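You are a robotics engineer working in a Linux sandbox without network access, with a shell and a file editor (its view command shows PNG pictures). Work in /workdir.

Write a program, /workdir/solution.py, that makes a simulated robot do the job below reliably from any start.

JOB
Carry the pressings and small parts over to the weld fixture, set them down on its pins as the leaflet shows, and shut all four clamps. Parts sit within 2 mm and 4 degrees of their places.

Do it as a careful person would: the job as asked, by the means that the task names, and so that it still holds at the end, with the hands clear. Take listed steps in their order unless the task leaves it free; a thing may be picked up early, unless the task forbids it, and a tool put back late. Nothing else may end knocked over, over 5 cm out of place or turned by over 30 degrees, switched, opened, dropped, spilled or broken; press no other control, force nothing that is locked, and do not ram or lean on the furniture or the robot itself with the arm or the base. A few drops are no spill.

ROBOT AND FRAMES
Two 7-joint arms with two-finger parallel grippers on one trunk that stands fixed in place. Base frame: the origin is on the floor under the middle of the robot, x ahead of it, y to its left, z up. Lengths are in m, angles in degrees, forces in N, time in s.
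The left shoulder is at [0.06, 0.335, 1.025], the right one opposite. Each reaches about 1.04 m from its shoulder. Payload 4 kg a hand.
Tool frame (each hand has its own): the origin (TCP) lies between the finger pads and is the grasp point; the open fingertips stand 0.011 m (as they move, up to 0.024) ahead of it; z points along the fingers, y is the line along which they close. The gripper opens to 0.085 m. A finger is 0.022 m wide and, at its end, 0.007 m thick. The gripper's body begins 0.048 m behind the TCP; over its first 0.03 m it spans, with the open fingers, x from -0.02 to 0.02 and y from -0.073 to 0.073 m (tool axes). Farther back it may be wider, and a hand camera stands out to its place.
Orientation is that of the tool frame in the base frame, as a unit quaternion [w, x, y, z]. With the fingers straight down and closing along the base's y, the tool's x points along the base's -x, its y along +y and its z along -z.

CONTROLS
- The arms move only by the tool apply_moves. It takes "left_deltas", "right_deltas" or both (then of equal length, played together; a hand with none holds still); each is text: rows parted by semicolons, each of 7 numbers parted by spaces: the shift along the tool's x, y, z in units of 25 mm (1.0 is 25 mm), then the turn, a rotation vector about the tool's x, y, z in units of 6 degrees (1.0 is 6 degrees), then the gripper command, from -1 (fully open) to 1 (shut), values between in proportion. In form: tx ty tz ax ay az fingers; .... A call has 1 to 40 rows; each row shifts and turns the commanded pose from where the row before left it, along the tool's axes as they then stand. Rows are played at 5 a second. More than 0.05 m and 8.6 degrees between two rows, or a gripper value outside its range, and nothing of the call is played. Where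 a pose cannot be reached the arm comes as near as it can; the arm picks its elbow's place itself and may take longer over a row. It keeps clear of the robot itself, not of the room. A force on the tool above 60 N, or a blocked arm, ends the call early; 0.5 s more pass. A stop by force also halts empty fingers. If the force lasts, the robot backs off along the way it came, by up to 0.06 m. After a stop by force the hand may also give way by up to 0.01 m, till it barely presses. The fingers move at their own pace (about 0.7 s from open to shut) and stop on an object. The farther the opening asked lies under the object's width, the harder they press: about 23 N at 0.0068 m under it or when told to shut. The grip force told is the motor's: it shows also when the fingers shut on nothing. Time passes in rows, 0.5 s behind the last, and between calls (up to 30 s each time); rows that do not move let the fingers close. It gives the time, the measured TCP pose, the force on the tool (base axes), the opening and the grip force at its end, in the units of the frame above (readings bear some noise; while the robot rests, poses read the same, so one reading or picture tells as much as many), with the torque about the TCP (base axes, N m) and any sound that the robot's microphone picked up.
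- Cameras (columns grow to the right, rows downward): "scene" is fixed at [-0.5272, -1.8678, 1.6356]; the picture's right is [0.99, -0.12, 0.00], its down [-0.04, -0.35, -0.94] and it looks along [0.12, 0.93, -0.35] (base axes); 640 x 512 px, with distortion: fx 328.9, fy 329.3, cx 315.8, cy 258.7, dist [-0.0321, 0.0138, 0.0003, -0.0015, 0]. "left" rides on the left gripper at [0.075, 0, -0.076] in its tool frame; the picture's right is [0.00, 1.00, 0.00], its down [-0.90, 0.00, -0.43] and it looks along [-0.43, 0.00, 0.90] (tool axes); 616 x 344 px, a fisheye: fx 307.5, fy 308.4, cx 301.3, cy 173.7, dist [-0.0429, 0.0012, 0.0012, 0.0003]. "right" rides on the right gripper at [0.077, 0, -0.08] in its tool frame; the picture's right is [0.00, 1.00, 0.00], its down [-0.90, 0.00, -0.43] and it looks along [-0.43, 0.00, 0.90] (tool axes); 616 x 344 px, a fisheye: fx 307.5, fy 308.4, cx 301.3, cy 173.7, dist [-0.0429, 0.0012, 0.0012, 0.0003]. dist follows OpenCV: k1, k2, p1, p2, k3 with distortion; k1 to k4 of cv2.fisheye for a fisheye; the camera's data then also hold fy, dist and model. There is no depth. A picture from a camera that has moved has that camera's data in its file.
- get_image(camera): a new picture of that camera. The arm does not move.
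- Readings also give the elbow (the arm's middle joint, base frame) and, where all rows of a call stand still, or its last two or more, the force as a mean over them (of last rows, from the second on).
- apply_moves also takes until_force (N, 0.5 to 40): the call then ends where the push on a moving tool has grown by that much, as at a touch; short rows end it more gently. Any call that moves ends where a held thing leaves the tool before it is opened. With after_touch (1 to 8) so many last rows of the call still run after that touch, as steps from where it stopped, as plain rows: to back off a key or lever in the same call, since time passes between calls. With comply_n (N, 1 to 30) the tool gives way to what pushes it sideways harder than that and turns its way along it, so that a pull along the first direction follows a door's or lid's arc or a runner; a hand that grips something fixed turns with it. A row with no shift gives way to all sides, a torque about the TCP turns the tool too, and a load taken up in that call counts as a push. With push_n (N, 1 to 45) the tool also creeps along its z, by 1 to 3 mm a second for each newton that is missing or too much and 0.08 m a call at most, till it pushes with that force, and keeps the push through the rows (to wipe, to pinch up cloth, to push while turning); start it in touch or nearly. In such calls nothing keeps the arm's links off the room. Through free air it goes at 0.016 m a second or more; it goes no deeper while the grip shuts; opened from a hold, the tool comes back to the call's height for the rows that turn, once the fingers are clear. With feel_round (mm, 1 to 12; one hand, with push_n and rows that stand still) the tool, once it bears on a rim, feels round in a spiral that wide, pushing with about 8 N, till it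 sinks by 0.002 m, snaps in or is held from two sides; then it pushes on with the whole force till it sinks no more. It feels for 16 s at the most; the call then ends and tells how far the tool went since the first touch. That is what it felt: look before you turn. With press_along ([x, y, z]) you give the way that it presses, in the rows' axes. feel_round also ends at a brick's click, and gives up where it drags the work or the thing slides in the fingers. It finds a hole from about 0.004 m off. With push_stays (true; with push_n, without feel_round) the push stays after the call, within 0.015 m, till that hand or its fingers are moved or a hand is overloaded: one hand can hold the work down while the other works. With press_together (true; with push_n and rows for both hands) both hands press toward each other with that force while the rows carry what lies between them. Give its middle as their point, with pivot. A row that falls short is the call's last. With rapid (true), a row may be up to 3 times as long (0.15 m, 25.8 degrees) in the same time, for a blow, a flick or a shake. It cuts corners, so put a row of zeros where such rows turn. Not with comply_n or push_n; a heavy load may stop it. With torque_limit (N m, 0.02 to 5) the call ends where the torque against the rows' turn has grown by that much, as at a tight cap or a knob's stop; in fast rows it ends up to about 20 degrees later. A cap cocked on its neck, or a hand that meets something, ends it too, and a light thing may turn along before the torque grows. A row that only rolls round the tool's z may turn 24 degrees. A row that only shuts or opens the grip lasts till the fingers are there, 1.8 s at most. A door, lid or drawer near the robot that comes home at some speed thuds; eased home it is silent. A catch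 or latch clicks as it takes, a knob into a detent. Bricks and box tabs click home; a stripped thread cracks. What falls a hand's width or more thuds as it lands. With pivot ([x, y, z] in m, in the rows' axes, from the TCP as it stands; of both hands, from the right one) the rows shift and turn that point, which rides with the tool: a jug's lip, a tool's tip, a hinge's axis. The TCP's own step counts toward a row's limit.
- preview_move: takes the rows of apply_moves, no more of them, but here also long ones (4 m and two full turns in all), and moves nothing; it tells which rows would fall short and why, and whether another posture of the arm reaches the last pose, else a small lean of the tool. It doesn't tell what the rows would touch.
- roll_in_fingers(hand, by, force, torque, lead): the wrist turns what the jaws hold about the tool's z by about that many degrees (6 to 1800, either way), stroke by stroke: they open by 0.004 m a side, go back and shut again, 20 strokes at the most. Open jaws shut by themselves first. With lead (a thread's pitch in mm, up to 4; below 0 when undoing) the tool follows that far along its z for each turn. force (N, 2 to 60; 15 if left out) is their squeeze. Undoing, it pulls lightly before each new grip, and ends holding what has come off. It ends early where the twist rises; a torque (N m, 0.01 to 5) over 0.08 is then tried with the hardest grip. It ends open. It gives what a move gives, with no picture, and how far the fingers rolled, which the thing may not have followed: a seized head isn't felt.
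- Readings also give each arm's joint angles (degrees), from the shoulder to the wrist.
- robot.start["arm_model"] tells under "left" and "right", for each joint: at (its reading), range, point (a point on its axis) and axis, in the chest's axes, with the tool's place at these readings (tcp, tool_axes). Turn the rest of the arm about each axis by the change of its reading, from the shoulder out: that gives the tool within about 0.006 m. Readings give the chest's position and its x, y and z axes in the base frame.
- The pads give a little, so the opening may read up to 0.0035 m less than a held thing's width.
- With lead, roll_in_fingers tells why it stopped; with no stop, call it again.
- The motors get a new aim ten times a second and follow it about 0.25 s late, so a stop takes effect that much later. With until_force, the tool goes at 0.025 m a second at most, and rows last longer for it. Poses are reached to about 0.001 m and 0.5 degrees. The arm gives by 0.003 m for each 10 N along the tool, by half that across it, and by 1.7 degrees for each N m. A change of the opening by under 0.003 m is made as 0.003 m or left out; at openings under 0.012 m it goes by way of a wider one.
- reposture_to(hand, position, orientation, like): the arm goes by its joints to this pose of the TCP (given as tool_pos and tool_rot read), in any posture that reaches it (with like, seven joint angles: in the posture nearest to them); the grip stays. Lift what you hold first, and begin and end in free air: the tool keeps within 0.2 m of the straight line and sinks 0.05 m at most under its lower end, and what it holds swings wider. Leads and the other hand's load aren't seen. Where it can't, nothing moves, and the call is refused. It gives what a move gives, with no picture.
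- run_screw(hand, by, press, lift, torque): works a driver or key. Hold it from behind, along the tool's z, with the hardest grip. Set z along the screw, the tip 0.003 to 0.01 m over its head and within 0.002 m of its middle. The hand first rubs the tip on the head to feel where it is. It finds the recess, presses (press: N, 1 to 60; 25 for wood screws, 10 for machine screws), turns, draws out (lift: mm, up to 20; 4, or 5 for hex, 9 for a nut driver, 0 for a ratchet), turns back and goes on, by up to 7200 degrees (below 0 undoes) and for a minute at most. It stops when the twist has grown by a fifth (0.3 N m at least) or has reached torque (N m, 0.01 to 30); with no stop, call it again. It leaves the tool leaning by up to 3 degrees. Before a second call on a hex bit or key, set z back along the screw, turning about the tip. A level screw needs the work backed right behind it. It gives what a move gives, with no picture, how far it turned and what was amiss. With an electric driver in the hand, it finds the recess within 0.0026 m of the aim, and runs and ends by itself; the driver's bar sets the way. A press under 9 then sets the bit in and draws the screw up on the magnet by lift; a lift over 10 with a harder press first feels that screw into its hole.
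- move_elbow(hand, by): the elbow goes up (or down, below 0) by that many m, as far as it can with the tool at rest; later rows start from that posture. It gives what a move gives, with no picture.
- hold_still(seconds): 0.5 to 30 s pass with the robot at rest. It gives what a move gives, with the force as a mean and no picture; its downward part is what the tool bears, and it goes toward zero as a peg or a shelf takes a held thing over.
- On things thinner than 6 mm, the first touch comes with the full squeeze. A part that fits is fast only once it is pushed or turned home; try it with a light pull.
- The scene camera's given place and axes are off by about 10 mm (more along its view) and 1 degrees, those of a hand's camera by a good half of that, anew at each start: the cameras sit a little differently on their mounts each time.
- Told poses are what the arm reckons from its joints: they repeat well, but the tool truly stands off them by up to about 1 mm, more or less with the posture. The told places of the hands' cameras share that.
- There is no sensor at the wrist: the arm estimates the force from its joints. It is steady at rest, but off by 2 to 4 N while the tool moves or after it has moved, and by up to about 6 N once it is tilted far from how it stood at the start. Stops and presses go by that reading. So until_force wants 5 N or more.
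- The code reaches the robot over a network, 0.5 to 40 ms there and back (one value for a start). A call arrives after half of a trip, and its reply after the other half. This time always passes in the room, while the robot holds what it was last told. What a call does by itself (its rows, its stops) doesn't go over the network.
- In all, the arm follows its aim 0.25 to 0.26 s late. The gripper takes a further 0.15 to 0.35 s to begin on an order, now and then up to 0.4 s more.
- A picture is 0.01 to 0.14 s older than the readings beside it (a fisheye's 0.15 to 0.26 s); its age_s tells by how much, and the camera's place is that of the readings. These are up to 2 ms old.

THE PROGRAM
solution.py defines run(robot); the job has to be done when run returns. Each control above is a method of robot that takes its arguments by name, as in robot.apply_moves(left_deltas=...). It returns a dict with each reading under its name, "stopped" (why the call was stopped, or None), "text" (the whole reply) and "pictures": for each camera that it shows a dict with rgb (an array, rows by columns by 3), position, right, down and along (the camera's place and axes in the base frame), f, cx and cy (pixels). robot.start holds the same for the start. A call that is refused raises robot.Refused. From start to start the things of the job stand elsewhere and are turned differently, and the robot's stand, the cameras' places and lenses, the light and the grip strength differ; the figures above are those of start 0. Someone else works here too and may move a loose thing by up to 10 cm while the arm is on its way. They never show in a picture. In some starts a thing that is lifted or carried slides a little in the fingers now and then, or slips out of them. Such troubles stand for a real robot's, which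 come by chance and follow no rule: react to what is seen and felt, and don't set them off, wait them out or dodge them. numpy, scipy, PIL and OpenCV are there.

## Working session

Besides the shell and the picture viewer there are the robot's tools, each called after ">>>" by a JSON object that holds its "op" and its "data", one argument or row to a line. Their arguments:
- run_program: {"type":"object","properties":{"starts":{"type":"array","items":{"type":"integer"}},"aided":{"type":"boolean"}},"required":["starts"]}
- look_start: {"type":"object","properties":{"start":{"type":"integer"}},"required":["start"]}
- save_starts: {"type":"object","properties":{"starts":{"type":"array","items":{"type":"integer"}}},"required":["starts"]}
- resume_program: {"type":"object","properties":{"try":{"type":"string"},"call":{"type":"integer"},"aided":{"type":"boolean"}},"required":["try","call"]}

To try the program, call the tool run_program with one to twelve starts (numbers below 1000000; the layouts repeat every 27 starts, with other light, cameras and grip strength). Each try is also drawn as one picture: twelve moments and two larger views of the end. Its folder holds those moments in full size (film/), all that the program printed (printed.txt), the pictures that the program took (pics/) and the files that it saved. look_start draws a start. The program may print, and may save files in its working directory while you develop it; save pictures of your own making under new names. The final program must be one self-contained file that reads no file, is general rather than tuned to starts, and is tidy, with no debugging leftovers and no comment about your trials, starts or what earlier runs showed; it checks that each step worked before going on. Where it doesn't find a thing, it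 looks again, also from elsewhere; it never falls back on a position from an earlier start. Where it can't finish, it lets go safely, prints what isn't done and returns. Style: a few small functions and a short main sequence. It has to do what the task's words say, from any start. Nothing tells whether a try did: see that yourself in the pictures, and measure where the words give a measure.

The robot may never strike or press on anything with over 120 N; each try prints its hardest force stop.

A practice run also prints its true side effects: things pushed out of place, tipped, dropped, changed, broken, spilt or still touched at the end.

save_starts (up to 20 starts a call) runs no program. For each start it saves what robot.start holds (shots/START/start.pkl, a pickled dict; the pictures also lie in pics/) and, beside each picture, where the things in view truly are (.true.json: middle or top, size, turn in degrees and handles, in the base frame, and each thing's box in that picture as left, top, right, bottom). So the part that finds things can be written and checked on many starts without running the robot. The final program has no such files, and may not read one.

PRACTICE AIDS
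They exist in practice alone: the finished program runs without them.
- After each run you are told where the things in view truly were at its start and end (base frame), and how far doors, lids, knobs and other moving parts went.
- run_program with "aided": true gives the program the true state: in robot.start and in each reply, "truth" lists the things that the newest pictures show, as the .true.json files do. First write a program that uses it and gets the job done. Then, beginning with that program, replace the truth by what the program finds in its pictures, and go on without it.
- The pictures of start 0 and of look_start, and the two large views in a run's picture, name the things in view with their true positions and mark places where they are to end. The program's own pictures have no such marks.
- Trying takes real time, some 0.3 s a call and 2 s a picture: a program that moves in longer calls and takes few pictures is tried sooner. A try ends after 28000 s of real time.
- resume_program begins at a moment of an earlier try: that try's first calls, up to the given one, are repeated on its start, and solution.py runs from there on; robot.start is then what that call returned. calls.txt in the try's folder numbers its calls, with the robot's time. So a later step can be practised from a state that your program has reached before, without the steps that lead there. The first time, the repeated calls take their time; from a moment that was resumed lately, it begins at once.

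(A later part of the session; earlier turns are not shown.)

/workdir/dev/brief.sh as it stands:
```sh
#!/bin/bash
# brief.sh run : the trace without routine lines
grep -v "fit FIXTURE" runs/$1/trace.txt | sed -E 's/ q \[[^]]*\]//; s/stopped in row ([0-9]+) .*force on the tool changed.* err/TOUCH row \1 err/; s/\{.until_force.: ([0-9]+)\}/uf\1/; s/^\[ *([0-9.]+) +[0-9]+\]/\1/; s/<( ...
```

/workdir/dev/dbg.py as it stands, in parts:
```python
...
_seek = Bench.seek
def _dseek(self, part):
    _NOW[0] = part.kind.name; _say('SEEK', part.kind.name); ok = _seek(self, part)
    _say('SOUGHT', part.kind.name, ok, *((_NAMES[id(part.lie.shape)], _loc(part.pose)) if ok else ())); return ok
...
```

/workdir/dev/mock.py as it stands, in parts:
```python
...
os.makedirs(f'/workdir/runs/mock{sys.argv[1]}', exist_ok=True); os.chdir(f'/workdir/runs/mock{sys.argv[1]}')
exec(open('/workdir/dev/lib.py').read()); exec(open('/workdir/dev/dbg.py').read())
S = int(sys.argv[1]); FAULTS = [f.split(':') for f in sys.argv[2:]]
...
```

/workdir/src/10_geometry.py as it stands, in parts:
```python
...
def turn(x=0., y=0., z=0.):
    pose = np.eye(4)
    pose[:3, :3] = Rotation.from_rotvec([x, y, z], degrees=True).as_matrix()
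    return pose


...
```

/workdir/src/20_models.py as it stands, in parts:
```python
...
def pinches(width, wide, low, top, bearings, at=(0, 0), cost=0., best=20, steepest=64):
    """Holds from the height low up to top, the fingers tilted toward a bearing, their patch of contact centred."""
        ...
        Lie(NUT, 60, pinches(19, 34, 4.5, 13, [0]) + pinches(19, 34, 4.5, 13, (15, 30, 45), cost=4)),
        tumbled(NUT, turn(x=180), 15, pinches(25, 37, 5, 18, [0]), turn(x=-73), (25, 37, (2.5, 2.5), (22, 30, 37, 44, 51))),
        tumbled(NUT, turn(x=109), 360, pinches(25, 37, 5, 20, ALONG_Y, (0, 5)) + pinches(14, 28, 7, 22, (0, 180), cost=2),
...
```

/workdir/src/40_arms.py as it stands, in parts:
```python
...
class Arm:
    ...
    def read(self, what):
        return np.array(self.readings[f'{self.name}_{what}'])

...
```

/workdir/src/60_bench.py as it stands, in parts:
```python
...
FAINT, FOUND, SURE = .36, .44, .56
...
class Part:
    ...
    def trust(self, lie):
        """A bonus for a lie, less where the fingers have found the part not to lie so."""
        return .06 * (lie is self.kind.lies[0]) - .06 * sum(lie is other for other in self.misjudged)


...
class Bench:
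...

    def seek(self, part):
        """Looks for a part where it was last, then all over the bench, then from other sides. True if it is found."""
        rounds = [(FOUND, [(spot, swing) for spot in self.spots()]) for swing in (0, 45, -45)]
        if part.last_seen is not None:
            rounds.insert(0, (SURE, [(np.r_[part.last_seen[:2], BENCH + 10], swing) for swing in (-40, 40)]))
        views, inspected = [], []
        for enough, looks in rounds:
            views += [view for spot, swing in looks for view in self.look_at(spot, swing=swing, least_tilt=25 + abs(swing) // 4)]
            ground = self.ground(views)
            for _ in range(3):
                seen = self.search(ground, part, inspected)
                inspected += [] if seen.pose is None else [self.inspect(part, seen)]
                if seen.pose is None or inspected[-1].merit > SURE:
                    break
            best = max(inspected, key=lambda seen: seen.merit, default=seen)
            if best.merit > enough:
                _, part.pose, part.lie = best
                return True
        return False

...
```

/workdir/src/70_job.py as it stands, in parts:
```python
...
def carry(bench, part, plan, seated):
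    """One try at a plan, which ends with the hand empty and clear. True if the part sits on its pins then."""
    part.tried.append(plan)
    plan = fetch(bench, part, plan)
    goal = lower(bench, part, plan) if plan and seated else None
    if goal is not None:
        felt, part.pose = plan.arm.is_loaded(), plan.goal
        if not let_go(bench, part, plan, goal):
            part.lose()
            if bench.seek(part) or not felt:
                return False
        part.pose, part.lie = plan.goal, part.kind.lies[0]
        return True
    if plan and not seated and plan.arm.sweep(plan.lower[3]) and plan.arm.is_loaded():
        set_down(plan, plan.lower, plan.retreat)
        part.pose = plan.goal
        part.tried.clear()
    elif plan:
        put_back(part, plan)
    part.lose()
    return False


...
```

```bash
cd /workdir && tail -n 8 /tmp/a.txt; tail -n 8 /tmp/b.txt; for r in mock2 mock18; do dev/brief.sh $r | grep -E "PLAN|SOUGHT|FAULT|FAIL|>>>|match inspect|match search<inspect"; done
```

```text
MOCK 2 clock 585 bad [] levers [0. 0. 0. 0.] unused faults []
MOCK 18 clock 606 bad [('crush tube', '[-0.1 69.9 70.3] yaw 159.5 tilt 180.0')] levers [0. 0. 0. 0.] unused faults []
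47.2 PLAN FLOOR [0.1 383.9 24.4] yaw 90.0 tilt 0.0 cost 8.2 left w 2 tilt 44 twist -12 -80 to [0. 0. 42.] yaw -0.0 tilt 2.0 out [0. 0. 0.] [0. 0. 0.]
67.3 PLAN CHANNEL [-174. -333.9 0.4] yaw -1.0 tilt 0.0 cost 5.3 left w 31 tilt 36 twist -45 -76 to [0. 0. 44.] yaw 180.0 tilt 0.0 out [0. 0. 0.] [0. 0. 0.]
86.0 PLAN TUBE [-114.9 300.1 0.4] yaw 0.5 tilt 0.0 cost 1.4 left w 17.3 tilt 20 twist 8 28 to [-0. 70. 45.5] yaw -0.0 tilt 0.0 out [0. 0. 0.] [0. 0. 0.]
104.3 PLAN TUBE [-167.8 251. 0.4] yaw -1.6 tilt 0.0 cost 2.0 left w 17.3 tilt 28 twist -7 22 to [0. -70. 45.5] yaw -15.0 tilt 0.0 out [0. 0. 0.] [0. 0. 0.]
122.0 PLAN CROSS [-0.1 -385. 24.4] yaw 89.9 tilt 0.0 cost 6.4 right w 44 tilt 10 twist 7 68 to [0. 0. 44.] yaw -0.0 tilt 0.0 out [0. 0. 0.] [0. 0. 0.]
150.1 PLAN BRACKET [98.2 502. 0.4] yaw 165.2 tilt 0.0 cost 10.0 left w 40 tilt 20 twist -30 28 to [-0. 70. 63.] yaw -0.0 tilt 0.0 out [0. 0. 0.] [0. 0. 0.]
169.1 FAULT ['drop', 'bracket', '0,0,0,180', 'lift']
182.3 match search<inspect BRACKET 0.58 [94.3 502.8 0.4] yaw 164.8 tilt 0.0
182.3 match search<inspect BRACKET1 0.81 [98.2 501.9 0.4] yaw 164.8 tilt 0.0
182.3 match search<inspect BRACKET2 0.46 [93.5 493.1 0.4] yaw -12.7 tilt 0.0
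182.3 match search<inspect BRACKET3 0.40 [94.2 502.8 0.4] yaw 74.4 tilt 0.0
182.3 SOUGHT seat bracket True BRACKET1 [98.2 501.9 0.4] yaw 164.8 tilt 0.0
182.3 PLAN BRACKET1 [98.2 501.9 0.4] yaw 164.8 tilt 0.0 cost 3.7 left w 50 tilt 45 twist 81 36 to [-167.8 282.2 20.] yaw -45.0 tilt 90.0 out [0. 0. 0.] [0. 0. 0.]
217.4 match search<inspect BRACKET2 0.68 [-160.1 289.9 0.4] yaw -45.7 tilt 0.0
217.4 SOUGHT seat bracket True BRACKET2 [-160.1 289.9 0.4] yaw -45.7 tilt 0.0
217.4 PLAN BRACKET2 [-160.1 289.9 0.4] yaw -45.7 tilt 0.0 cost 1.6 right w 48 tilt 45 twist -9 43 to [-174.1 -464.1 11.] yaw -45.0 tilt 90.0 out [0. 0. 0.] [0. 0. 0.]
266.1 match search<inspect BRACKET 0.75 [-159.9 -449.9 0.4] yaw 135.0 tilt 0.0
266.1 match search<inspect BRACKET1 0.40 [-157.1 -448. 0.4] yaw -136.0 tilt 0.0
266.1 match search<inspect BRACKET2 0.37 [-167.7 -440.2 0.4] yaw -134.0 tilt 0.0
266.1 SOUGHT seat bracket True BRACKET [-159.9 -449.9 0.4] yaw 135.0 tilt 0.0
266.1 PLAN BRACKET [-97. -252.9 0.4] yaw 79.8 tilt 0.0 cost 5.2 right w 48 tilt 36 twist -24 73 to [-0. 70. 54.] yaw -0.0 tilt 0.0 out [0. 0. 0.] [0. 0. 0.]
285.1 PLAN BRACKET [-159.9 -449.9 0.4] yaw 135.0 tilt 0.0 cost 6.1 right w 48 tilt 10 twist 66 74 to [0. -70. 54.] yaw -0.0 tilt 0.0 out [0. 0. 0.] [0. 0. 0.]
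304.6 PLAN NUT [-191. 385.9 0.4] yaw 11.2 tilt 0.0 cost 1.8 left w 19 tilt 20 twist 10 28 to [-0. 70. 76.] yaw -0.0 tilt 0.0 out [0. 0. 0.] [0. 0. 0.]
322.0 FAULT ['drop', 'nut', '0,0,0,180', 'lift']
336.0 match search<inspect NUT 0.67 [-189.6 386. 0.4] yaw 17.1 tilt 0.0
336.0 match search<inspect NUT1 0.93 [-190.9 385.9 0.4] yaw -0.2 tilt 0.0
336.0 match search<inspect NUT2 0.41 [-186.1 388.5 0.4] yaw -63.1 tilt 0.0
336.0 SOUGHT weld nut True NUT1 [-190.9 385.9 0.4] yaw -0.2 tilt 0.0
336.0 PLAN NUT1 [-190.9 385.9 0.4] yaw -0.2 tilt 0.0 cost 4.1 left w 25 tilt 37 twist -3 -3 to [-153.3 370. 12.1] yaw 90.0 tilt 73.0 out [0. 0. 0.] [0. 0. 0.]
370.1 match search<inspect NUT 0.49 [-158.8 369.4 0.4] yaw 0.6 tilt 0.0
370.1 match search<inspect NUT1 0.48 [-162.4 369.8 0.4] yaw -0.5 tilt 0.0
370.1 match search<inspect NUT2 0.64 [-160.3 369.5 0.4] yaw 82.7 tilt 0.0
370.1 SOUGHT weld nut True NUT2 [-160.3 369.5 0.4] yaw 82.7 tilt 0.0
370.1 PLAN NUT2 [-160.3 369.5 0.4] yaw 82.7 tilt 0.0 cost 4.4 left w 25 tilt 28 twist -7 3 to [-81.9 -268.1 14.9] yaw 45.0 tilt 72.0 out [0. 0. 0.] [0. 0. 0.]
417.6 match search<inspect NUT 0.73 [-90.5 -259.5 0.4] yaw -4.8 tilt 0.0
417.6 match search<inspect NUT1 0.83 [-91.4 -259.6 0.4] yaw 0.1 tilt 0.0
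417.6 match search<inspect NUT2 0.45 [-86.7 -260.4 0.4] yaw -102.0 tilt 0.0
417.6 SOUGHT weld nut True NUT1 [-91.4 -259.6 0.4] yaw 0.1 tilt 0.0
417.6 PLAN NUT [-175.1 -191.8 0.4] yaw 13.5 tilt 0.0 cost 1.0 right w 19 tilt 20 twist -1 34 to [-0. 70. 76.] yaw 60.0 tilt 0.0 out [0. 0. 0.] [0. 0. 0.]
434.0 PLAN NUT1 [-91.4 -259.6 0.4] yaw 0.1 tilt 0.0 cost 3.8 right w 25 tilt 37 twist -8 -28 to [-164.7 -365.3 12.1] yaw -135.0 tilt 73.0 out [0. 0. 0.] [0. 0. 0.]
455.4 match search<inspect NUT 0.74 [-90.5 -259.6 0.4] yaw -3.8 tilt 0.0
455.4 match search<inspect NUT1 0.83 [-91.4 -259.7 0.4] yaw 0.2 tilt 0.0
455.4 match search<inspect NUT2 0.43 [-86.9 -260.8 0.4] yaw -107.1 tilt 0.0
455.4 SOUGHT weld nut True NUT [-90.5 -259.6 0.4] yaw -3.8 tilt 0.0
455.4 PLAN NUT [-90.5 -259.6 0.4] yaw -3.8 tilt 0.0 cost 1.4 right w 19 tilt 20 twist -12 -24 to [0. -70. 76.] yaw -0.0 tilt 0.0 out [0. 0. 0.] [0. 0. 0.]
>>> MOCK 2 clock 585 bad [] levers [0. 0. 0. 0.] unused faults []
47.2 PLAN FLOOR [0.4 384. 24.3] yaw 90.0 tilt 0.0 cost 13.7 left w 2 tilt 44 twist 1 -71 to [-0. 0. 42.] yaw 0.0 tilt 8.0 out [0. 0. 0.] [0. 0. 0.]
66.2 PLAN CHANNEL [-180.5 -231.9 0.3] yaw 7.9 tilt 0.0 cost 5.3 left w 31 tilt 36 twist -34 -68 to [0. 0. 44.] yaw -180.0 tilt 0.0 out [0. 0. 0.] [0. 0. 0.]
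74.6 FAULT ['drop', 'channel', '0,0,0,0,90', 'lift']
100.2 match search<inspect CHANNEL1 0.76 [-177.8 -231.5 0.3] yaw 7.9 tilt 0.0
100.2 SOUGHT channel True CHANNEL1 [-177.8 -231.5 0.3] yaw 7.9 tilt 0.0
100.2 PLAN CHANNEL1 [-177.8 -231.5 0.3] yaw 7.9 tilt 0.0 cost 2.4 right w 16 tilt 20 twist -94 2 to [-103.8 -503.8 4.2] yaw 45.0 tilt 38.0 out [0. 0. 0.] [0. 0. 0.]
136.3 match search<inspect CHANNEL 0.78 [-110.9 -511. 0.3] yaw 45.0 tilt 0.0
136.3 match search<inspect CHANNEL1 0.40 [-113. -518.2 0.3] yaw -135.0 tilt 0.0
136.3 match search<inspect CHANNEL2 0.53 [-111. -513.9 0.3] yaw 44.5 tilt 0.0
136.3 SOUGHT channel True CHANNEL [-110.9 -511. 0.3] yaw 45.0 tilt 0.0
136.3 PLAN CHANNEL [-110.9 -511. 0.3] yaw 45.0 tilt 0.0 cost 3.4 right w 31 tilt 20 twist -20 81 to [0. 0. 44.] yaw 0.0 tilt 0.0 out [0. 0. 0.] [0. 0. 0.]
156.9 PLAN TUBE [-28.6 252.2 0.3] yaw 0.6 tilt 0.0 cost 2.5 left w 17.3 tilt 20 twist 4 35 to [0. 70. 45.5] yaw 0.0 tilt 0.0 out [0. 0. 0.] [0. 0. 0.]
175.7 FAULT ['drop', 'tube', '10,0,0,90', 'lift']
189.7 match search<inspect TUBE1 0.89 [-19. 252.1 0.3] yaw 116.8 tilt 0.0
189.7 SOUGHT crush tube True TUBE1 [-19. 252.1 0.3] yaw 116.8 tilt 0.0
189.7 PLAN TUBE1 [-19. 252.1 0.3] yaw 116.8 tilt 0.0 cost 4.1 right w 17.3 tilt 45 twist -13 47 to [-165. -8.7 13.] yaw 0.0 tilt 90.0 out [-35. -18. 39.] [-35. -18. 39.]
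217.2 FAULT ['move', 'nut', '-60,0,0,0,0,30', '100']
241.4 match search<inspect TUBE 0.89 [-165.1 -0.2 0.3] yaw -0.6 tilt 0.0
241.4 match search<inspect TUBE1 0.42 [-162.5 3.8 0.3] yaw 141.2 tilt 0.0
241.4 SOUGHT crush tube True TUBE [-165.1 -0.2 0.3] yaw -0.6 tilt 0.0
241.4 PLAN TUBE [-165.1 -0.2 0.3] yaw -0.6 tilt 0.0 cost 1.4 right w 17.3 tilt 20 twist 7 -28 to [0. 70. 45.5] yaw 0.0 tilt 0.0 out [0. 0. 0.] [0. 0. 0.]
258.0 PLAN TUBE [-150.2 -82. 0.3] yaw -0.6 tilt 0.0 cost 4.3 right w 17.3 tilt 20 twist -88 -15 to [-0. -70. 45.5] yaw 0.0 tilt 0.0 out [-9. 16. 52.] [-9. 16. 52.]
279.3 PLAN CROSS [-0.6 -385. 24.3] yaw 89.9 tilt 0.0 cost 2.4 right w 44 tilt 0 twist 15 72 to [0. 0. 44.] yaw 0.0 tilt 0.0 out [0. 0. 0.] [0. 0. 0.]
297.6 PLAN BRACKET [54.4 263.9 0.3] yaw 76.9 tilt 0.0 cost inf
297.6 PLAN BRACKET [54.4 263.9 0.3] yaw 76.9 tilt 0.0 cost 7.3 left w 48 tilt 10 twist 2 89 to [0. 520. 0.] yaw 0.0 tilt 0.0 out [0. 0. 0.] [0. 0. 0.]
346.0 match search<inspect BRACKET 0.86 [0. 520. 0.3] yaw -0.2 tilt 0.0
346.0 match search<inspect BRACKET1 0.43 [-0.2 523.1 0.3] yaw -91.0 tilt 0.0
346.0 match search<inspect BRACKET2 0.41 [1.2 510. 0.3] yaw -5.8 tilt 0.0
346.0 match search<inspect BRACKET3 0.37 [10.3 520.7 0.3] yaw -90.3 tilt 0.0
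346.0 SOUGHT seat bracket True BRACKET [0. 520. 0.3] yaw -0.2 tilt 0.0
346.0 PLAN BRACKET [0. 520. 0.3] yaw -0.2 tilt 0.0 cost 8.9 left w 40 tilt 20 twist -7 35 to [0. 70. 63.] yaw 0.0 tilt 0.0 out [0. 0. 0.] [0. 0. 0.]
364.2 PLAN BRACKET [23.6 -260.1 0.3] yaw 95.8 tilt 0.0 cost inf
364.2 PLAN BRACKET [23.6 -260.1 0.3] yaw 95.8 tilt 0.0 cost 12.8 right w 48 tilt 50 twist 15 62 to [-160. 290. 0.] yaw 0.0 tilt 0.0 out [-45. -5. 12.] [-35. -35. 8.]
423.6 match search<inspect BRACKET 0.87 [-160. 289.9 0.3] yaw -0.0 tilt 0.0
423.6 match search<inspect BRACKET1 0.43 [-160. 286.5 0.3] yaw 91.4 tilt 0.0
423.6 match search<inspect BRACKET2 0.42 [-170.5 290.7 0.3] yaw -93.5 tilt 0.0
423.6 SOUGHT seat bracket True BRACKET [-160. 289.9 0.3] yaw -0.0 tilt 0.0
423.6 PLAN BRACKET [-160. 289.9 0.3] yaw -0.0 tilt 0.0 cost 6.4 right w 48 tilt 10 twist 48 82 to [-0. -70. 54.] yaw 0.0 tilt 0.0 out [0. 0. 0.] [0. 0. 0.]
452.6 PLAN NUT [-165.2 61.2 0.3] yaw 44.5 tilt 0.0 cost 0.9 right w 19 tilt 20 twist 19 -27 to [0. 70. 76.] yaw 0.0 tilt 0.0 out [0. 0. 0.] [0. 0. 0.]
467.9 match search<inspect NUT 0.74 [-225.1 61.1 0.3] yaw 7.2 tilt 0.0
467.9 match search<inspect NUT1 0.80 [-225.8 60.7 0.3] yaw -0.5 tilt 0.0
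467.9 match search<inspect NUT2 0.43 [-220.9 60. 0.3] yaw -99.1 tilt 0.0
467.9 SOUGHT weld nut True NUT [-225.1 61.1 0.3] yaw 7.2 tilt 0.0
467.9 PLAN NUT [-225.1 61.1 0.3] yaw 7.2 tilt 0.0 cost 2.0 left w 19 tilt 20 twist -13 -34 to [0. 70. 76.] yaw -60.0 tilt 0.0 out [0. 0. 0.] [0. 0. 0.]
493.9 PLAN NUT [-70.5 -252.9 0.3] yaw 43.3 tilt 0.0 cost 1.7 right w 19 tilt 20 twist -16 -15 to [-0. -70. 76.] yaw 0.0 tilt 0.0 out [0. 0. 0.] [0. 0. 0.]
>>> MOCK 18 clock 606 bad [('crush tube', '[-0.1 69.9 70.3] yaw 159.5 tilt 180.0')] levers [0. 0. 0. 0.] unused faults []
```

```bash
cd /workdir && python3 - <<'EOF'
def sub(path, old, new, count=1):
    s = open(path).read(); assert old in s, (path, old); open(path, 'w').write(s.replace(old, new, count))
sub('src/20_models.py', "pinches(25, 37, 5, 18, [0]), turn(x=-73), (25, 37,", "pinches(25.5, 37, 5, 18, [0]), turn(x=-73), (25.5, 37,")
sub('src/60_bench.py', "return .06 * (lie is self.kind.lies[0]) - .06 * sum(", "return .08 * (lie is self.kind.lies[0]) - .1 * sum(")
sub('src/60_bench.py', "def seek(self, part):", "def seek(self, part, least=FOUND):")
sub('src/60_bench.py', "rounds = [(FOUND, [", "rounds = [(least, [")
sub('src/70_job.py', "if bench.seek(part) or not felt:", "if not felt or bench.seek(part, SURE):")
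sub('dev/dbg.py', "def _dseek(self, part):", "def _dseek(self, part, *a):")
sub('dev/dbg.py', "ok = _seek(self, part)", "ok = _seek(self, part, *a)")
EOF
dev/mk.sh dev/dbg.py; python3 dev/mock.py 17 2>&1 | tail -n 3
```

```text
05:34:41
MOCK 17 clock 270 bad [] levers [0. 0. 0. 0.] unused faults []
```

>>> {"op": "run_program", "data": {
  "starts": [1,4,5,8,9,12,13,14,15,17,19,20],
  "aided": true
}}

```text
start 1: the program ran to its end; ended at 545 s after 318 calls; force stops 0; side effects: none; picture: runs/015_start1/film.png
truly, at the start (base frame, m): black floor pressing middle [0.715, 0.42, 0.777], turned 0.0 degrees; silver reinforcement channel middle [0.749, -0.452, 0.748], turned 152.0 degrees; black cross member middle [0.715, -0.355, 0.779], turned 0.0 degrees; gold crush tube middle [0.529, 0.136, 0.753], turned 88.0 degrees; silver seat bracket middle [0.675, 0.523, 0.751], turned 67.0 degrees; coppered weld nut middle [0.57, -0.06, 0.747], turned 140.0 degrees; gold crush tube middle [0.739, 0.26, 0.753], turned 89.0 degrees; silver seat bracket middle [0.812, -0.228, 0.751], turned 76.0 degrees; coppered weld nut middle [0.697, -0.3, 0.747], turned -21.0 degrees; right front clamp lever middle [0.6, -0.078, 0.805], turned to 95.0 degrees (shut 0.0, open 95.0); left front clamp lever middle [0.6, 0.138, 0.805], turned to 95.0 degrees (shut 0.0, open 95.0); right end clamp lever middle [0.715, -0.173, 0.835], turned to 95.0 degrees (shut 0.0, open 95.0); left end clamp lever middle [0.715, 0.233, 0.835], turned to 95.0 degrees (shut 0.0, open 95.0)
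truly, at the end (base frame, m): black floor pressing middle [0.721, 0.03, 0.795], turned -90.0 degrees; silver reinforcement channel middle [0.715, 0.03, 0.792], turned -90.0 degrees; black cross member middle [0.715, 0.029, 0.799], turned 90.0 degrees; silver seat bracket middle [0.715, 0.099, 0.806], turned -90.0 degrees; coppered weld nut middle [0.57, -0.06, 0.747], turned 140.0 degrees; silver seat bracket middle [0.845, -0.18, 0.751], turned -56.0 degrees; coppered weld nut middle [0.697, -0.3, 0.747], turned -21.0 degrees
truly, parts that move: right front clamp lever turns from 0 (shut) to 95 (open) degrees: 95 at the start, 95 to 95 on the way, 95 at the end; left front clamp lever turns from 0 (shut) to 95 (open) degrees: 95 at the start, 95 to 95 on the way, 95 at the end; right end clamp lever turns from 0 (shut) to 95 (open) degrees: 95 at the start, 95 to 95 on the way, 95 at the end; left end clamp lever turns from 0 (shut) to 95 (open) degrees: 95 at the start, 95 to 95 on the way, 95 at the end
Stopped (no grip was found for a seat bracket). Not done: seat bracket, weld nut, weld nut, left front clamp, right front clamp, left end clamp, right end clamp.

start 4: the program ran to its end; ended at 626 s after 373 calls; force stops 0; side effects: none; picture: runs/015_start4/film.png
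truly, at the start (base frame, m): black floor pressing middle [0.715, 0.37, 0.777], turned 0.0 degrees; silver reinforcement channel middle [0.526, -0.388, 0.748], turned -92.0 degrees; black cross member middle [0.715, -0.405, 0.779], turned 0.0 degrees; gold crush tube middle [0.547, -0.025, 0.753], turned -32.0 degrees; silver seat bracket middle [0.693, 0.256, 0.751], turned -130.0 degrees; coppered weld nut middle [0.531, 0.14, 0.747], turned -57.0 degrees; gold crush tube middle [0.796, 0.228, 0.753], turned -129.0 degrees; silver seat bracket middle [0.874, -0.279, 0.751], turned -126.0 degrees; coppered weld nut middle [0.554, -0.217, 0.747], turned 135.0 degrees; right front clamp lever middle [0.6, -0.128, 0.805], turned to 95.0 degrees (shut 0.0, open 95.0); left front clamp lever middle [0.6, 0.088, 0.805], turned to 95.0 degrees (shut 0.0, open 95.0); right end clamp lever middle [0.715, -0.223, 0.835], turned to 95.0 degrees (shut 0.0, open 95.0); left end clamp lever middle [0.715, 0.183, 0.835], turned to 95.0 degrees (shut 0.0, open 95.0)
truly, at the end (base frame, m): black floor pressing middle [0.721, -0.021, 0.795], turned -90.0 degrees; silver reinforcement channel middle [0.715, -0.021, 0.792], turned 90.0 degrees; black cross member middle [0.715, -0.02, 0.799], turned 90.0 degrees; silver seat bracket middle [0.715, 0.05, 0.806], turned -90.0 degrees; coppered weld nut middle [0.715, 0.05, 0.823], turned -28.0 degrees; silver seat bracket middle [0.715, -0.091, 0.806], turned -90.0 degrees; coppered weld nut middle [0.715, -0.09, 0.823], turned 151.0 degrees
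truly, parts that move: right front clamp lever turns from 0 (shut) to 95 (open) degrees: 95 at the start, -0 to 95 on the way, -0 at the end; left front clamp lever turns from 0 (shut) to 95 (open) degrees: 95 at the start, -0 to 95 on the way, -0 at the end; right end clamp lever turns from 0 (shut) to 95 (open) degrees: 95 at the start, -0 to 95 on the way, 0 at the end; left end clamp lever turns from 0 (shut) to 95 (open) degrees: 95 at the start, -0 to 95 on the way, -0 at the end

start 5: the program ran to its end; ended at 575 s after 345 calls; force stops 0; side effects: none; picture: runs/015_start5/film.png
truly, at the start (base frame, m): black floor pressing middle [0.715, 0.37, 0.777], turned 0.0 degrees; silver reinforcement channel middle [0.55, -0.366, 0.748], turned -91.0 degrees; black cross member middle [0.715, -0.405, 0.779], turned 0.0 degrees; gold crush tube middle [0.578, -0.115, 0.753], turned 15.0 degrees; silver seat bracket middle [0.566, 0.225, 0.751], turned 164.0 degrees; coppered weld nut middle [0.539, 0.023, 0.747], turned 142.0 degrees; gold crush tube middle [0.513, 0.297, 0.753], turned 21.0 degrees; silver seat bracket middle [0.741, -0.304, 0.751], turned -150.0 degrees; coppered weld nut middle [0.63, -0.254, 0.747], turned 149.0 degrees; left front clamp lever middle [0.6, 0.088, 0.805], turned to 95.0 degrees (shut 0.0, open 95.0); left end clamp lever middle [0.715, 0.183, 0.835], turned to 95.0 degrees (shut 0.0, open 95.0); right front clamp lever middle [0.6, -0.128, 0.805], turned to 95.0 degrees (shut 0.0, open 95.0); right end clamp lever middle [0.715, -0.223, 0.835], turned to 95.0 degrees (shut 0.0, open 95.0)
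truly, at the end (base frame, m): black floor pressing middle [0.721, -0.02, 0.795], turned -90.0 degrees; silver reinforcement channel middle [0.715, -0.02, 0.792], turned -90.0 degrees; black cross member middle [0.715, -0.02, 0.799], turned 90.0 degrees; silver seat bracket middle [0.716, 0.05, 0.806], turned -90.0 degrees; coppered weld nut middle [0.715, 0.05, 0.823], turned 151.0 degrees; silver seat bracket middle [0.715, -0.09, 0.806], turned -90.0 degrees; coppered weld nut middle [0.715, -0.09, 0.823], turned 149.0 degrees
truly, parts that move: left front clamp lever turns from 0 (shut) to 95 (open) degrees: 95 at the start, -0 to 95 on the way, -0 at the end; left end clamp lever turns from 0 (shut) to 95 (open) degrees: 95 at the start, -0 to 95 on the way, -0 at the end; right front clamp lever turns from 0 (shut) to 95 (open) degrees: 95 at the start, -0 to 95 on the way, -0 at the end; right end clamp lever turns from 0 (shut) to 95 (open) degrees: 95 at the start, -0 to 95 on the way, 0 at the end

start 8: the program ran to its end; ended at 591 s after 362 calls; force stops 0; side effects: none; picture: runs/015_start8/film.png
truly, at the start (base frame, m): black floor pressing middle [0.715, 0.47, 0.777], turned 0.0 degrees; silver reinforcement channel middle [0.529, -0.349, 0.748], turned 70.0 degrees; black cross member middle [0.715, -0.305, 0.779], turned 0.0 degrees; gold crush tube middle [0.697, 0.356, 0.753], turned -130.0 degrees; silver seat bracket middle [0.562, 0.204, 0.751], turned -161.0 degrees; gold crush tube middle [0.678, 0.313, 0.753], turned -142.0 degrees; silver seat bracket middle [0.633, -0.174, 0.751], turned -71.0 degrees; coppered weld nut middle [0.515, -0.055, 0.747], turned 96.0 degrees; left end clamp lever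 middle [0.715, 0.283, 0.835], turned to 95.0 degrees (shut 0.0, open 95.0); left front clamp lever middle [0.6, 0.188, 0.805], turned to 95.0 degrees (shut 0.0, open 95.0); right front clamp lever middle [0.6, -0.028, 0.805], turned to 95.0 degrees (shut 0.0, open 95.0); right end clamp lever middle [0.715, -0.123, 0.835], turned to 95.0 degrees (shut 0.0, open 95.0)
truly, at the end (base frame, m): black floor pressing middle [0.721, 0.079, 0.795], turned -90.0 degrees; silver reinforcement channel middle [0.715, 0.08, 0.792], turned 90.0 degrees; black cross member middle [0.715, 0.08, 0.799], turned 90.0 degrees; silver seat bracket middle [0.715, 0.15, 0.806], turned -90.0 degrees; coppered weld nut middle [0.715, 0.15, 0.823], turned -152.0 degrees; silver seat bracket middle [0.714, 0.01, 0.806], turned -90.0 degrees; coppered weld nut middle [0.715, 0.01, 0.823], turned 141.0 degrees
truly, parts that move: left end clamp lever turns from 0 (shut) to 95 (open) degrees: 95 at the start, -0 to 95 on the way, -0 at the end; left front clamp lever turns from 0 (shut) to 95 (open) degrees: 95 at the start, -0 to 95 on the way, -0 at the end; right front clamp lever turns from 0 (shut) to 95 (open) degrees: 95 at the start, -0 to 95 on the way, -0 at the end; right end clamp lever turns from 0 (shut) to 95 (open) degrees: 95 at the start, -0 to 95 on the way, -0 at the end

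start 9: the program ran to its end; ended at 566 s after 335 calls; force stops 0; side effects: none; picture: runs/015_start9/film.png
truly, at the start (base frame, m): black floor pressing middle [0.715, 0.37, 0.777], turned 0.0 degrees; silver reinforcement channel middle [0.568, -0.344, 0.748], turned -84.0 degrees; black cross member middle [0.715, -0.405, 0.779], turned 0.0 degrees; gold crush tube middle [0.616, 0.24, 0.753], turned -31.0 degrees; silver seat bracket middle [0.837, 0.19, 0.751], turned 16.0 degrees; coppered weld nut middle [0.736, 0.252, 0.747], turned -68.0 degrees; gold crush tube middle [0.543, -0.097, 0.753], turned 103.0 degrees; silver seat bracket middle [0.759, -0.285, 0.751], turned 42.0 degrees; coppered weld nut middle [0.512, 0.019, 0.747], turned -48.0 degrees; right front clamp lever middle [0.6, -0.128, 0.805], turned to 95.0 degrees (shut 0.0, open 95.0); left front clamp lever middle [0.6, 0.088, 0.805], turned to 95.0 degrees (shut 0.0, open 95.0); left end clamp lever middle [0.715, 0.183, 0.835], turned to 95.0 degrees (shut 0.0, open 95.0); right end clamp lever middle [0.715, -0.223, 0.835], turned to 95.0 degrees (shut 0.0, open 95.0)
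truly, at the end (base frame, m): black floor pressing middle [0.721, -0.02, 0.795], turned -90.0 degrees; silver reinforcement channel middle [0.715, -0.02, 0.792], turned -90.0 degrees; black cross member middle [0.715, -0.02, 0.799], turned 90.0 degrees; silver seat bracket middle [0.715, 0.05, 0.806], turned -90.0 degrees; coppered weld nut middle [0.715, 0.05, 0.823], turned -35.0 degrees; silver seat bracket middle [0.715, -0.09, 0.806], turned 90.0 degrees; coppered weld nut middle [0.715, -0.09, 0.823], turned -91.0 degrees
truly, parts that move: right front clamp lever turns from 0 (shut) to 95 (open) degrees: 95 at the start, -0 to 95 on the way, -0 at the end; left front clamp lever turns from 0 (shut) to 95 (open) degrees: 95 at the start, -0 to 95 on the way, -0 at the end; left end clamp lever turns from 0 (shut) to 95 (open) degrees: 95 at the start, -0 to 95 on the way, -0 at the end; right end clamp lever turns from 0 (shut) to 95 (open) degrees: 95 at the start, -0 to 95 on the way, 0 at the end

start 12: the program ran to its end; ended at 584 s after 359 calls; force stops 0; side effects: none; picture: runs/015_start12/film.png
truly, at the start (base frame, m): black floor pressing middle [0.715, 0.37, 0.777], turned 0.0 degrees; silver reinforcement channel middle [0.736, -0.504, 0.748], turned -7.0 degrees; black cross member middle [0.715, -0.405, 0.779], turned 0.0 degrees; gold crush tube middle [0.521, 0.344, 0.753], turned 54.0 degrees; silver seat bracket middle [0.794, 0.241, 0.751], turned 108.0 degrees; coppered weld nut middle [0.533, -0.049, 0.747], turned 34.0 degrees; gold crush tube middle [0.561, 0.208, 0.753], turned -155.0 degrees; silver seat bracket middle [0.553, -0.31, 0.751], turned -55.0 degrees; coppered weld nut middle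 [0.554, 0.001, 0.747], turned -91.0 degrees; right front clamp lever middle [0.6, -0.128, 0.805], turned to 95.0 degrees (shut 0.0, open 95.0); right end clamp lever middle [0.715, -0.223, 0.835], turned to 95.0 degrees (shut 0.0, open 95.0); left front clamp lever middle [0.6, 0.088, 0.805], turned to 95.0 degrees (shut 0.0, open 95.0); left end clamp lever middle [0.715, 0.183, 0.835], turned to 95.0 degrees (shut 0.0, open 95.0)
truly, at the end (base frame, m): black floor pressing middle [0.721, -0.02, 0.795], turned -90.0 degrees; silver reinforcement channel middle [0.715, -0.02, 0.792], turned 90.0 degrees; black cross member middle [0.715, -0.02, 0.799], turned 90.0 degrees; silver seat bracket middle [0.715, 0.05, 0.806], turned 91.0 degrees; coppered weld nut middle [0.715, -0.091, 0.823], turned 31.0 degrees; silver seat bracket middle [0.715, -0.09, 0.806], turned -91.0 degrees; coppered weld nut middle [0.715, 0.05, 0.823], turned -25.0 degrees
truly, parts that move: right front clamp lever turns from 0 (shut) to 95 (open) degrees: 95 at the start, -0 to 95 on the way, -0 at the end; right end clamp lever turns from 0 (shut) to 95 (open) degrees: 95 at the start, -0 to 95 on the way, -0 at the end; left front clamp lever turns from 0 (shut) to 95 (open) degrees: 95 at the start, -0 to 95 on the way, 0 at the end; left end clamp lever turns from 0 (shut) to 95 (open) degrees: 95 at the start, -0 to 95 on the way, 0 at the end

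start 13: the program ran to its end; ended at 662 s after 398 calls; force stops 0; side effects: none; picture: runs/015_start13/film.png
truly, at the start (base frame, m): black floor pressing middle [0.715, 0.37, 0.777], turned 0.0 degrees; silver reinforcement channel middle [0.628, -0.529, 0.748], turned 1.0 degrees; black cross member middle [0.715, -0.405, 0.779], turned 0.0 degrees; gold crush tube middle [0.596, 0.269, 0.753], turned -7.0 degrees; silver seat bracket middle [0.558, 0.112, 0.751], turned 94.0 degrees; coppered weld nut middle [0.845, 0.238, 0.747], turned -60.0 degrees; gold crush tube middle [0.574, 0.229, 0.753], turned 86.0 degrees; silver seat bracket middle [0.716, -0.277, 0.751], turned 30.0 degrees; coppered weld nut middle [0.872, -0.319, 0.747], turned 6.0 degrees; left front clamp lever middle [0.6, 0.088, 0.805], turned to 95.0 degrees (shut 0.0, open 95.0); right front clamp lever middle [0.6, -0.128, 0.805], turned to 95.0 degrees (shut 0.0, open 95.0); left end clamp lever middle [0.715, 0.183, 0.835], turned to 95.0 degrees (shut 0.0, open 95.0); right end clamp lever middle [0.715, -0.223, 0.835], turned to 95.0 degrees (shut 0.0, open 95.0)
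truly, at the end (base frame, m): black floor pressing middle [0.721, -0.02, 0.795], turned -90.0 degrees; silver reinforcement channel middle [0.715, -0.02, 0.792], turned 90.0 degrees; black cross member middle [0.715, -0.02, 0.799], turned 90.0 degrees; silver seat bracket middle [0.715, 0.051, 0.806], turned 91.0 degrees; coppered weld nut middle [0.715, 0.05, 0.823], turned -26.0 degrees; silver seat bracket middle [0.715, -0.091, 0.806], turned 90.0 degrees; coppered weld nut middle [0.715, -0.09, 0.823], turned 145.0 degrees
truly, parts that move: left front clamp lever turns from 0 (shut) to 95 (open) degrees: 95 at the start, -0 to 95 on the way, -0 at the end; right front clamp lever turns from 0 (shut) to 95 (open) degrees: 95 at the start, -0 to 95 on the way, 0 at the end; left end clamp lever turns from 0 (shut) to 95 (open) degrees: 95 at the start, -0 to 95 on the way, -0 at the end; right end clamp lever turns from 0 (shut) to 95 (open) degrees: 95 at the start, 94.9 to 95 on the way, 94.9 at the end
Stopped (the right end clamp could not be shut). Not done: right end clamp.

start 14: the program ran to its end; ended at 599 s after 379 calls; force stops 0; side effects: none; picture: runs/015_start14/film.png
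truly, at the start (base frame, m): black floor pressing middle [0.715, 0.37, 0.777], turned 0.0 degrees; silver reinforcement channel middle [0.614, -0.325, 0.748], turned 174.0 degrees; black cross member middle [0.715, -0.405, 0.779], turned 0.0 degrees; gold crush tube middle [0.696, 0.238, 0.753], turned 58.0 degrees; silver seat bracket middle [0.56, -0.025, 0.751], turned -154.0 degrees; coppered weld nut middle [0.517, 0.208, 0.747], turned -25.0 degrees; gold crush tube middle [0.576, 0.16, 0.753], turned 133.0 degrees; silver seat bracket middle [0.62, -0.263, 0.751], turned -87.0 degrees; coppered weld nut middle [0.682, -0.265, 0.747], turned 94.0 degrees; left front clamp lever middle [0.6, 0.088, 0.805], turned to 95.0 degrees (shut 0.0, open 95.0); right front clamp lever middle [0.6, -0.128, 0.805], turned to 95.0 degrees (shut 0.0, open 95.0); left end clamp lever middle [0.715, 0.183, 0.835], turned to 95.0 degrees (shut 0.0, open 95.0); right end clamp lever middle [0.715, -0.223, 0.835], turned to 95.0 degrees (shut 0.0, open 95.0)
truly, at the end (base frame, m): black floor pressing middle [0.721, -0.02, 0.795], turned -90.0 degrees; silver reinforcement channel middle [0.715, -0.02, 0.792], turned 90.0 degrees; black cross member middle [0.715, -0.02, 0.799], turned 90.0 degrees; silver seat bracket middle [0.715, 0.049, 0.806], turned -90.0 degrees; coppered weld nut middle [0.715, 0.05, 0.823], turned -31.0 degrees; silver seat bracket middle [0.715, -0.09, 0.806], turned -90.0 degrees; coppered weld nut middle [0.715, -0.09, 0.823], turned 89.0 degrees
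truly, parts that move: left front clamp lever turns from 0 (shut) to 95 (open) degrees: 95 at the start, -0 to 95 on the way, -0 at the end; right front clamp lever turns from 0 (shut) to 95 (open) degrees: 95 at the start, -0 to 95 on the way, -0 at the end; left end clamp lever turns from 0 (shut) to 95 (open) degrees: 95 at the start, -0 to 95 on the way, -0 at the end; right end clamp lever turns from 0 (shut) to 95 (open) degrees: 95 at the start, 95 to 95 on the way, 95 at the end
Stopped (the right end clamp could not be shut). Not done: right end clamp.

start 15: the program ran to its end; ended at 489 s after 343 calls; force stops 0; side effects: none; picture: runs/015_start15/film.png
truly, at the start (base frame, m): black floor pressing middle [0.715, 0.37, 0.777], turned 0.0 degrees; silver reinforcement channel middle [0.542, -0.378, 0.748], turned -96.0 degrees; black cross member middle [0.715, -0.405, 0.779], turned 0.0 degrees; gold crush tube middle [0.526, 0.03, 0.753], turned 53.0 degrees; silver seat bracket middle [0.795, 0.212, 0.751], turned 69.0 degrees; coppered weld nut middle [0.529, -0.106, 0.747], turned -8.0 degrees; gold crush tube middle [0.569, 0.177, 0.753], turned 80.0 degrees; silver seat bracket middle [0.617, -0.293, 0.751], turned -48.0 degrees; coppered weld nut middle [0.523, -0.043, 0.747], turned -114.0 degrees; right front clamp lever middle [0.6, -0.128, 0.805], turned to 95.0 degrees (shut 0.0, open 95.0); left front clamp lever middle [0.6, 0.088, 0.805], turned to 95.0 degrees (shut 0.0, open 95.0); left end clamp lever middle [0.715, 0.183, 0.835], turned to 95.0 degrees (shut 0.0, open 95.0); right end clamp lever middle [0.715, -0.223, 0.835], turned to 95.0 degrees (shut 0.0, open 95.0)
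truly, at the end (base frame, m): black floor pressing middle [0.721, -0.02, 0.795], turned -90.0 degrees; silver reinforcement channel middle [0.715, -0.02, 0.792], turned -90.0 degrees; black cross member middle [0.715, -0.02, 0.799], turned 90.0 degrees; silver seat bracket middle [0.715, 0.05, 0.806], turned 90.0 degrees; coppered weld nut middle [0.715, -0.09, 0.823], turned -28.0 degrees; silver seat bracket middle [0.716, -0.09, 0.806], turned -90.0 degrees; coppered weld nut middle [0.715, 0.05, 0.823], turned -90.0 degrees
truly, parts that move: right front clamp lever turns from 0 (shut) to 95 (open) degrees: 95 at the start, 95 to 95 on the way, 95 at the end; left front clamp lever turns from 0 (shut) to 95 (open) degrees: 95 at the start, -0 to 95 on the way, 0 at the end; left end clamp lever turns from 0 (shut) to 95 (open) degrees: 95 at the start, 95 to 95 on the way, 95 at the end; right end clamp lever turns from 0 (shut) to 95 (open) degrees: 95 at the start, 95 to 95 on the way, 95 at the end
Stopped (the right front clamp could not be shut). Not done: right front clamp, left end clamp, right end clamp.

start 17: the program ran to its end; ended at 509 s after 353 calls; force stops 0; side effects: none; picture: runs/015_start17/film.png
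truly, at the start (base frame, m): black floor pressing middle [0.315, 0.697, 0.777], turned 45.0 degrees; silver reinforcement channel middle [0.681, 0.084, 0.748], turned -53.0 degrees; black cross member middle [0.863, 0.148, 0.779], turned 45.0 degrees; gold crush tube middle [0.253, 0.523, 0.753], turned -40.0 degrees; silver seat bracket middle [0.42, 0.638, 0.751], turned 154.0 degrees; coppered weld nut middle [0.464, 0.323, 0.747], turned 88.0 degrees; gold crush tube middle [0.207, 0.711, 0.753], turned 35.0 degrees; silver seat bracket middle [0.738, 0.209, 0.751], turned -155.0 degrees; coppered weld nut middle [0.766, -0.036, 0.747], turned -21.0 degrees; left end clamp lever middle [0.447, 0.564, 0.835], turned to 95.0 degrees (shut 0.0, open 95.0); left front clamp lever middle [0.433, 0.416, 0.805], turned to 95.0 degrees (shut 0.0, open 95.0); right front clamp lever middle [0.586, 0.263, 0.805], turned to 95.0 degrees (shut 0.0, open 95.0); right end clamp lever middle [0.734, 0.277, 0.835], turned to 95.0 degrees (shut 0.0, open 95.0); leaflet middle [0.792, 0.65, 0.873], turned -47.0 degrees
truly, at the end (base frame, m): black floor pressing middle [0.595, 0.425, 0.795], turned -45.0 degrees; silver reinforcement channel middle [0.59, 0.42, 0.792], turned -45.0 degrees; black cross member middle [0.591, 0.421, 0.799], turned -45.0 degrees; silver seat bracket middle [0.542, 0.47, 0.806], turned 135.0 degrees; coppered weld nut middle [0.541, 0.47, 0.823], turned 134.0 degrees; silver seat bracket middle [0.641, 0.371, 0.806], turned 136.0 degrees; coppered weld nut middle [0.64, 0.371, 0.823], turned 19.0 degrees; left end clamp lever middle [0.447, 0.564, 0.835], turned to 95.0 degrees (shut 0.0, open 95.0); left front clamp lever middle [0.464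, 0.447, 0.835], turned to -0.0 degrees (shut 0.0, open 95.0)
truly, parts that move: left end clamp lever turns from 0 (shut) to 95 (open) degrees: 95 at the start, 95 to 95 on the way, 95 at the end; left front clamp lever turns from 0 (shut) to 95 (open) degrees: 95 at the start, -0 to 95 on the way, -0 at the end; right front clamp lever turns from 0 (shut) to 95 (open) degrees: 95 at the start, 95 to 95 on the way, 95 at the end; right end clamp lever turns from 0 (shut) to 95 (open) degrees: 95 at the start, 95 to 95 on the way, 95 at the end
Stopped (the left front clamp could not be shut). Not done: left front clamp, right front clamp, left end clamp, right end clamp.

start 19: the program ran to its end; ended at 600 s after 361 calls; force stops 0; side effects: none; picture: runs/015_start19/film.png
truly, at the start (base frame, m): black floor pressing middle [0.715, 0.37, 0.777], turned 0.0 degrees; silver reinforcement channel middle [0.529, -0.374, 0.748], turned -94.0 degrees; black cross member middle [0.715, -0.405, 0.779], turned 0.0 degrees; gold crush tube middle [0.511, 0.366, 0.753], turned 159.0 degrees; silver seat bracket middle [0.807, 0.257, 0.751], turned -149.0 degrees; coppered weld nut middle [0.564, 0.191, 0.747], turned 44.0 degrees; gold crush tube middle [0.635, 0.258, 0.753], turned -21.0 degrees; silver seat bracket middle [0.531, -0.128, 0.751], turned -6.0 degrees; coppered weld nut middle [0.87, -0.306, 0.747], turned -42.0 degrees; right front clamp lever middle [0.6, -0.128, 0.805], turned to 95.0 degrees (shut 0.0, open 95.0); right end clamp lever middle [0.715, -0.223, 0.835], turned to 95.0 degrees (shut 0.0, open 95.0); left front clamp lever middle [0.6, 0.088, 0.805], turned to 95.0 degrees (shut 0.0, open 95.0); left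 end clamp lever middle [0.715, 0.183, 0.835], turned to 95.0 degrees (shut 0.0, open 95.0)
truly, at the end (base frame, m): black floor pressing middle [0.721, -0.02, 0.795], turned -90.0 degrees; silver reinforcement channel middle [0.715, -0.02, 0.792], turned -90.0 degrees; black cross member middle [0.715, -0.02, 0.799], turned 90.0 degrees; silver seat bracket middle [0.715, 0.05, 0.806], turned 91.0 degrees; coppered weld nut middle [0.715, 0.05, 0.823], turned 30.0 degrees; silver seat bracket middle [0.715, -0.09, 0.806], turned 90.0 degrees; coppered weld nut middle [0.715, -0.09, 0.823], turned -33.0 degrees
truly, parts that move: right front clamp lever turns from 0 (shut) to 95 (open) degrees: 95 at the start, -0 to 95 on the way, -0 at the end; right end clamp lever turns from 0 (shut) to 95 (open) degrees: 95 at the start, 95 to 95 on the way, 95 at the end; left front clamp lever turns from 0 (shut) to 95 (open) degrees: 95 at the start, -0 to 95 on the way, -0 at the end; left end clamp lever turns from 0 (shut) to 95 (open) degrees: 95 at the start, -0 to 95 on the way, -0 at the end
Stopped (the right end clamp could not be shut). Not done: right end clamp.

start 20: the program ran to its end; ended at 601 s after 361 calls; force stops 0; side effects: none; picture: runs/015_start20/film.png
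truly, at the start (base frame, m): black floor pressing middle [0.715, 0.37, 0.777], turned 0.0 degrees; silver reinforcement channel middle [0.533, -0.303, 0.748], turned -102.0 degrees; black cross member middle [0.715, -0.405, 0.779], turned 0.0 degrees; gold crush tube middle [0.584, 0.205, 0.753], turned 158.0 degrees; silver seat bracket middle [0.633, 0.257, 0.751], turned 175.0 degrees; coppered weld nut middle [0.56, 0.007, 0.747], turned 160.0 degrees; gold crush tube middle [0.51, 0.404, 0.753], turned -101.0 degrees; silver seat bracket middle [0.548, -0.077, 0.751], turned 119.0 degrees; coppered weld nut middle [0.729, -0.255, 0.747], turned -142.0 degrees; right front clamp lever middle [0.6, -0.128, 0.805], turned to 95.0 degrees (shut 0.0, open 95.0); left front clamp lever middle [0.6, 0.088, 0.805], turned to 95.0 degrees (shut 0.0, open 95.0); right end clamp lever middle [0.715, -0.223, 0.835], turned to 95.0 degrees (shut 0.0, open 95.0); left end clamp lever middle [0.715, 0.183, 0.835], turned to 95.0 degrees (shut 0.0, open 95.0)
truly, at the end (base frame, m): black floor pressing middle [0.721, -0.021, 0.795], turned -90.0 degrees; silver reinforcement channel middle [0.715, -0.02, 0.792], turned -90.0 degrees; black cross member middle [0.715, -0.02, 0.799], turned 90.0 degrees; silver seat bracket middle [0.716, 0.05, 0.806], turned -89.0 degrees; coppered weld nut middle [0.715, 0.05, 0.823], turned -150.0 degrees; silver seat bracket middle [0.716, -0.091, 0.806], turned 89.0 degrees; coppered weld nut middle [0.715, -0.091, 0.823], turned -153.0 degrees
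truly, parts that move: right front clamp lever turns from 0 (shut) to 95 (open) degrees: 95 at the start, -0 to 95 on the way, -0 at the end; left front clamp lever turns from 0 (shut) to 95 (open) degrees: 95 at the start, -0 to 95 on the way, -0 at the end; right end clamp lever turns from 0 (shut) to 95 (open) degrees: 95 at the start, 95 to 95 on the way, 95 at the end; left end clamp lever turns from 0 (shut) to 95 (open) degrees: 95 at the start, -0 to 95 on the way, -0 at the end
Stopped (the right end clamp could not be shut). Not done: right end clamp.
```

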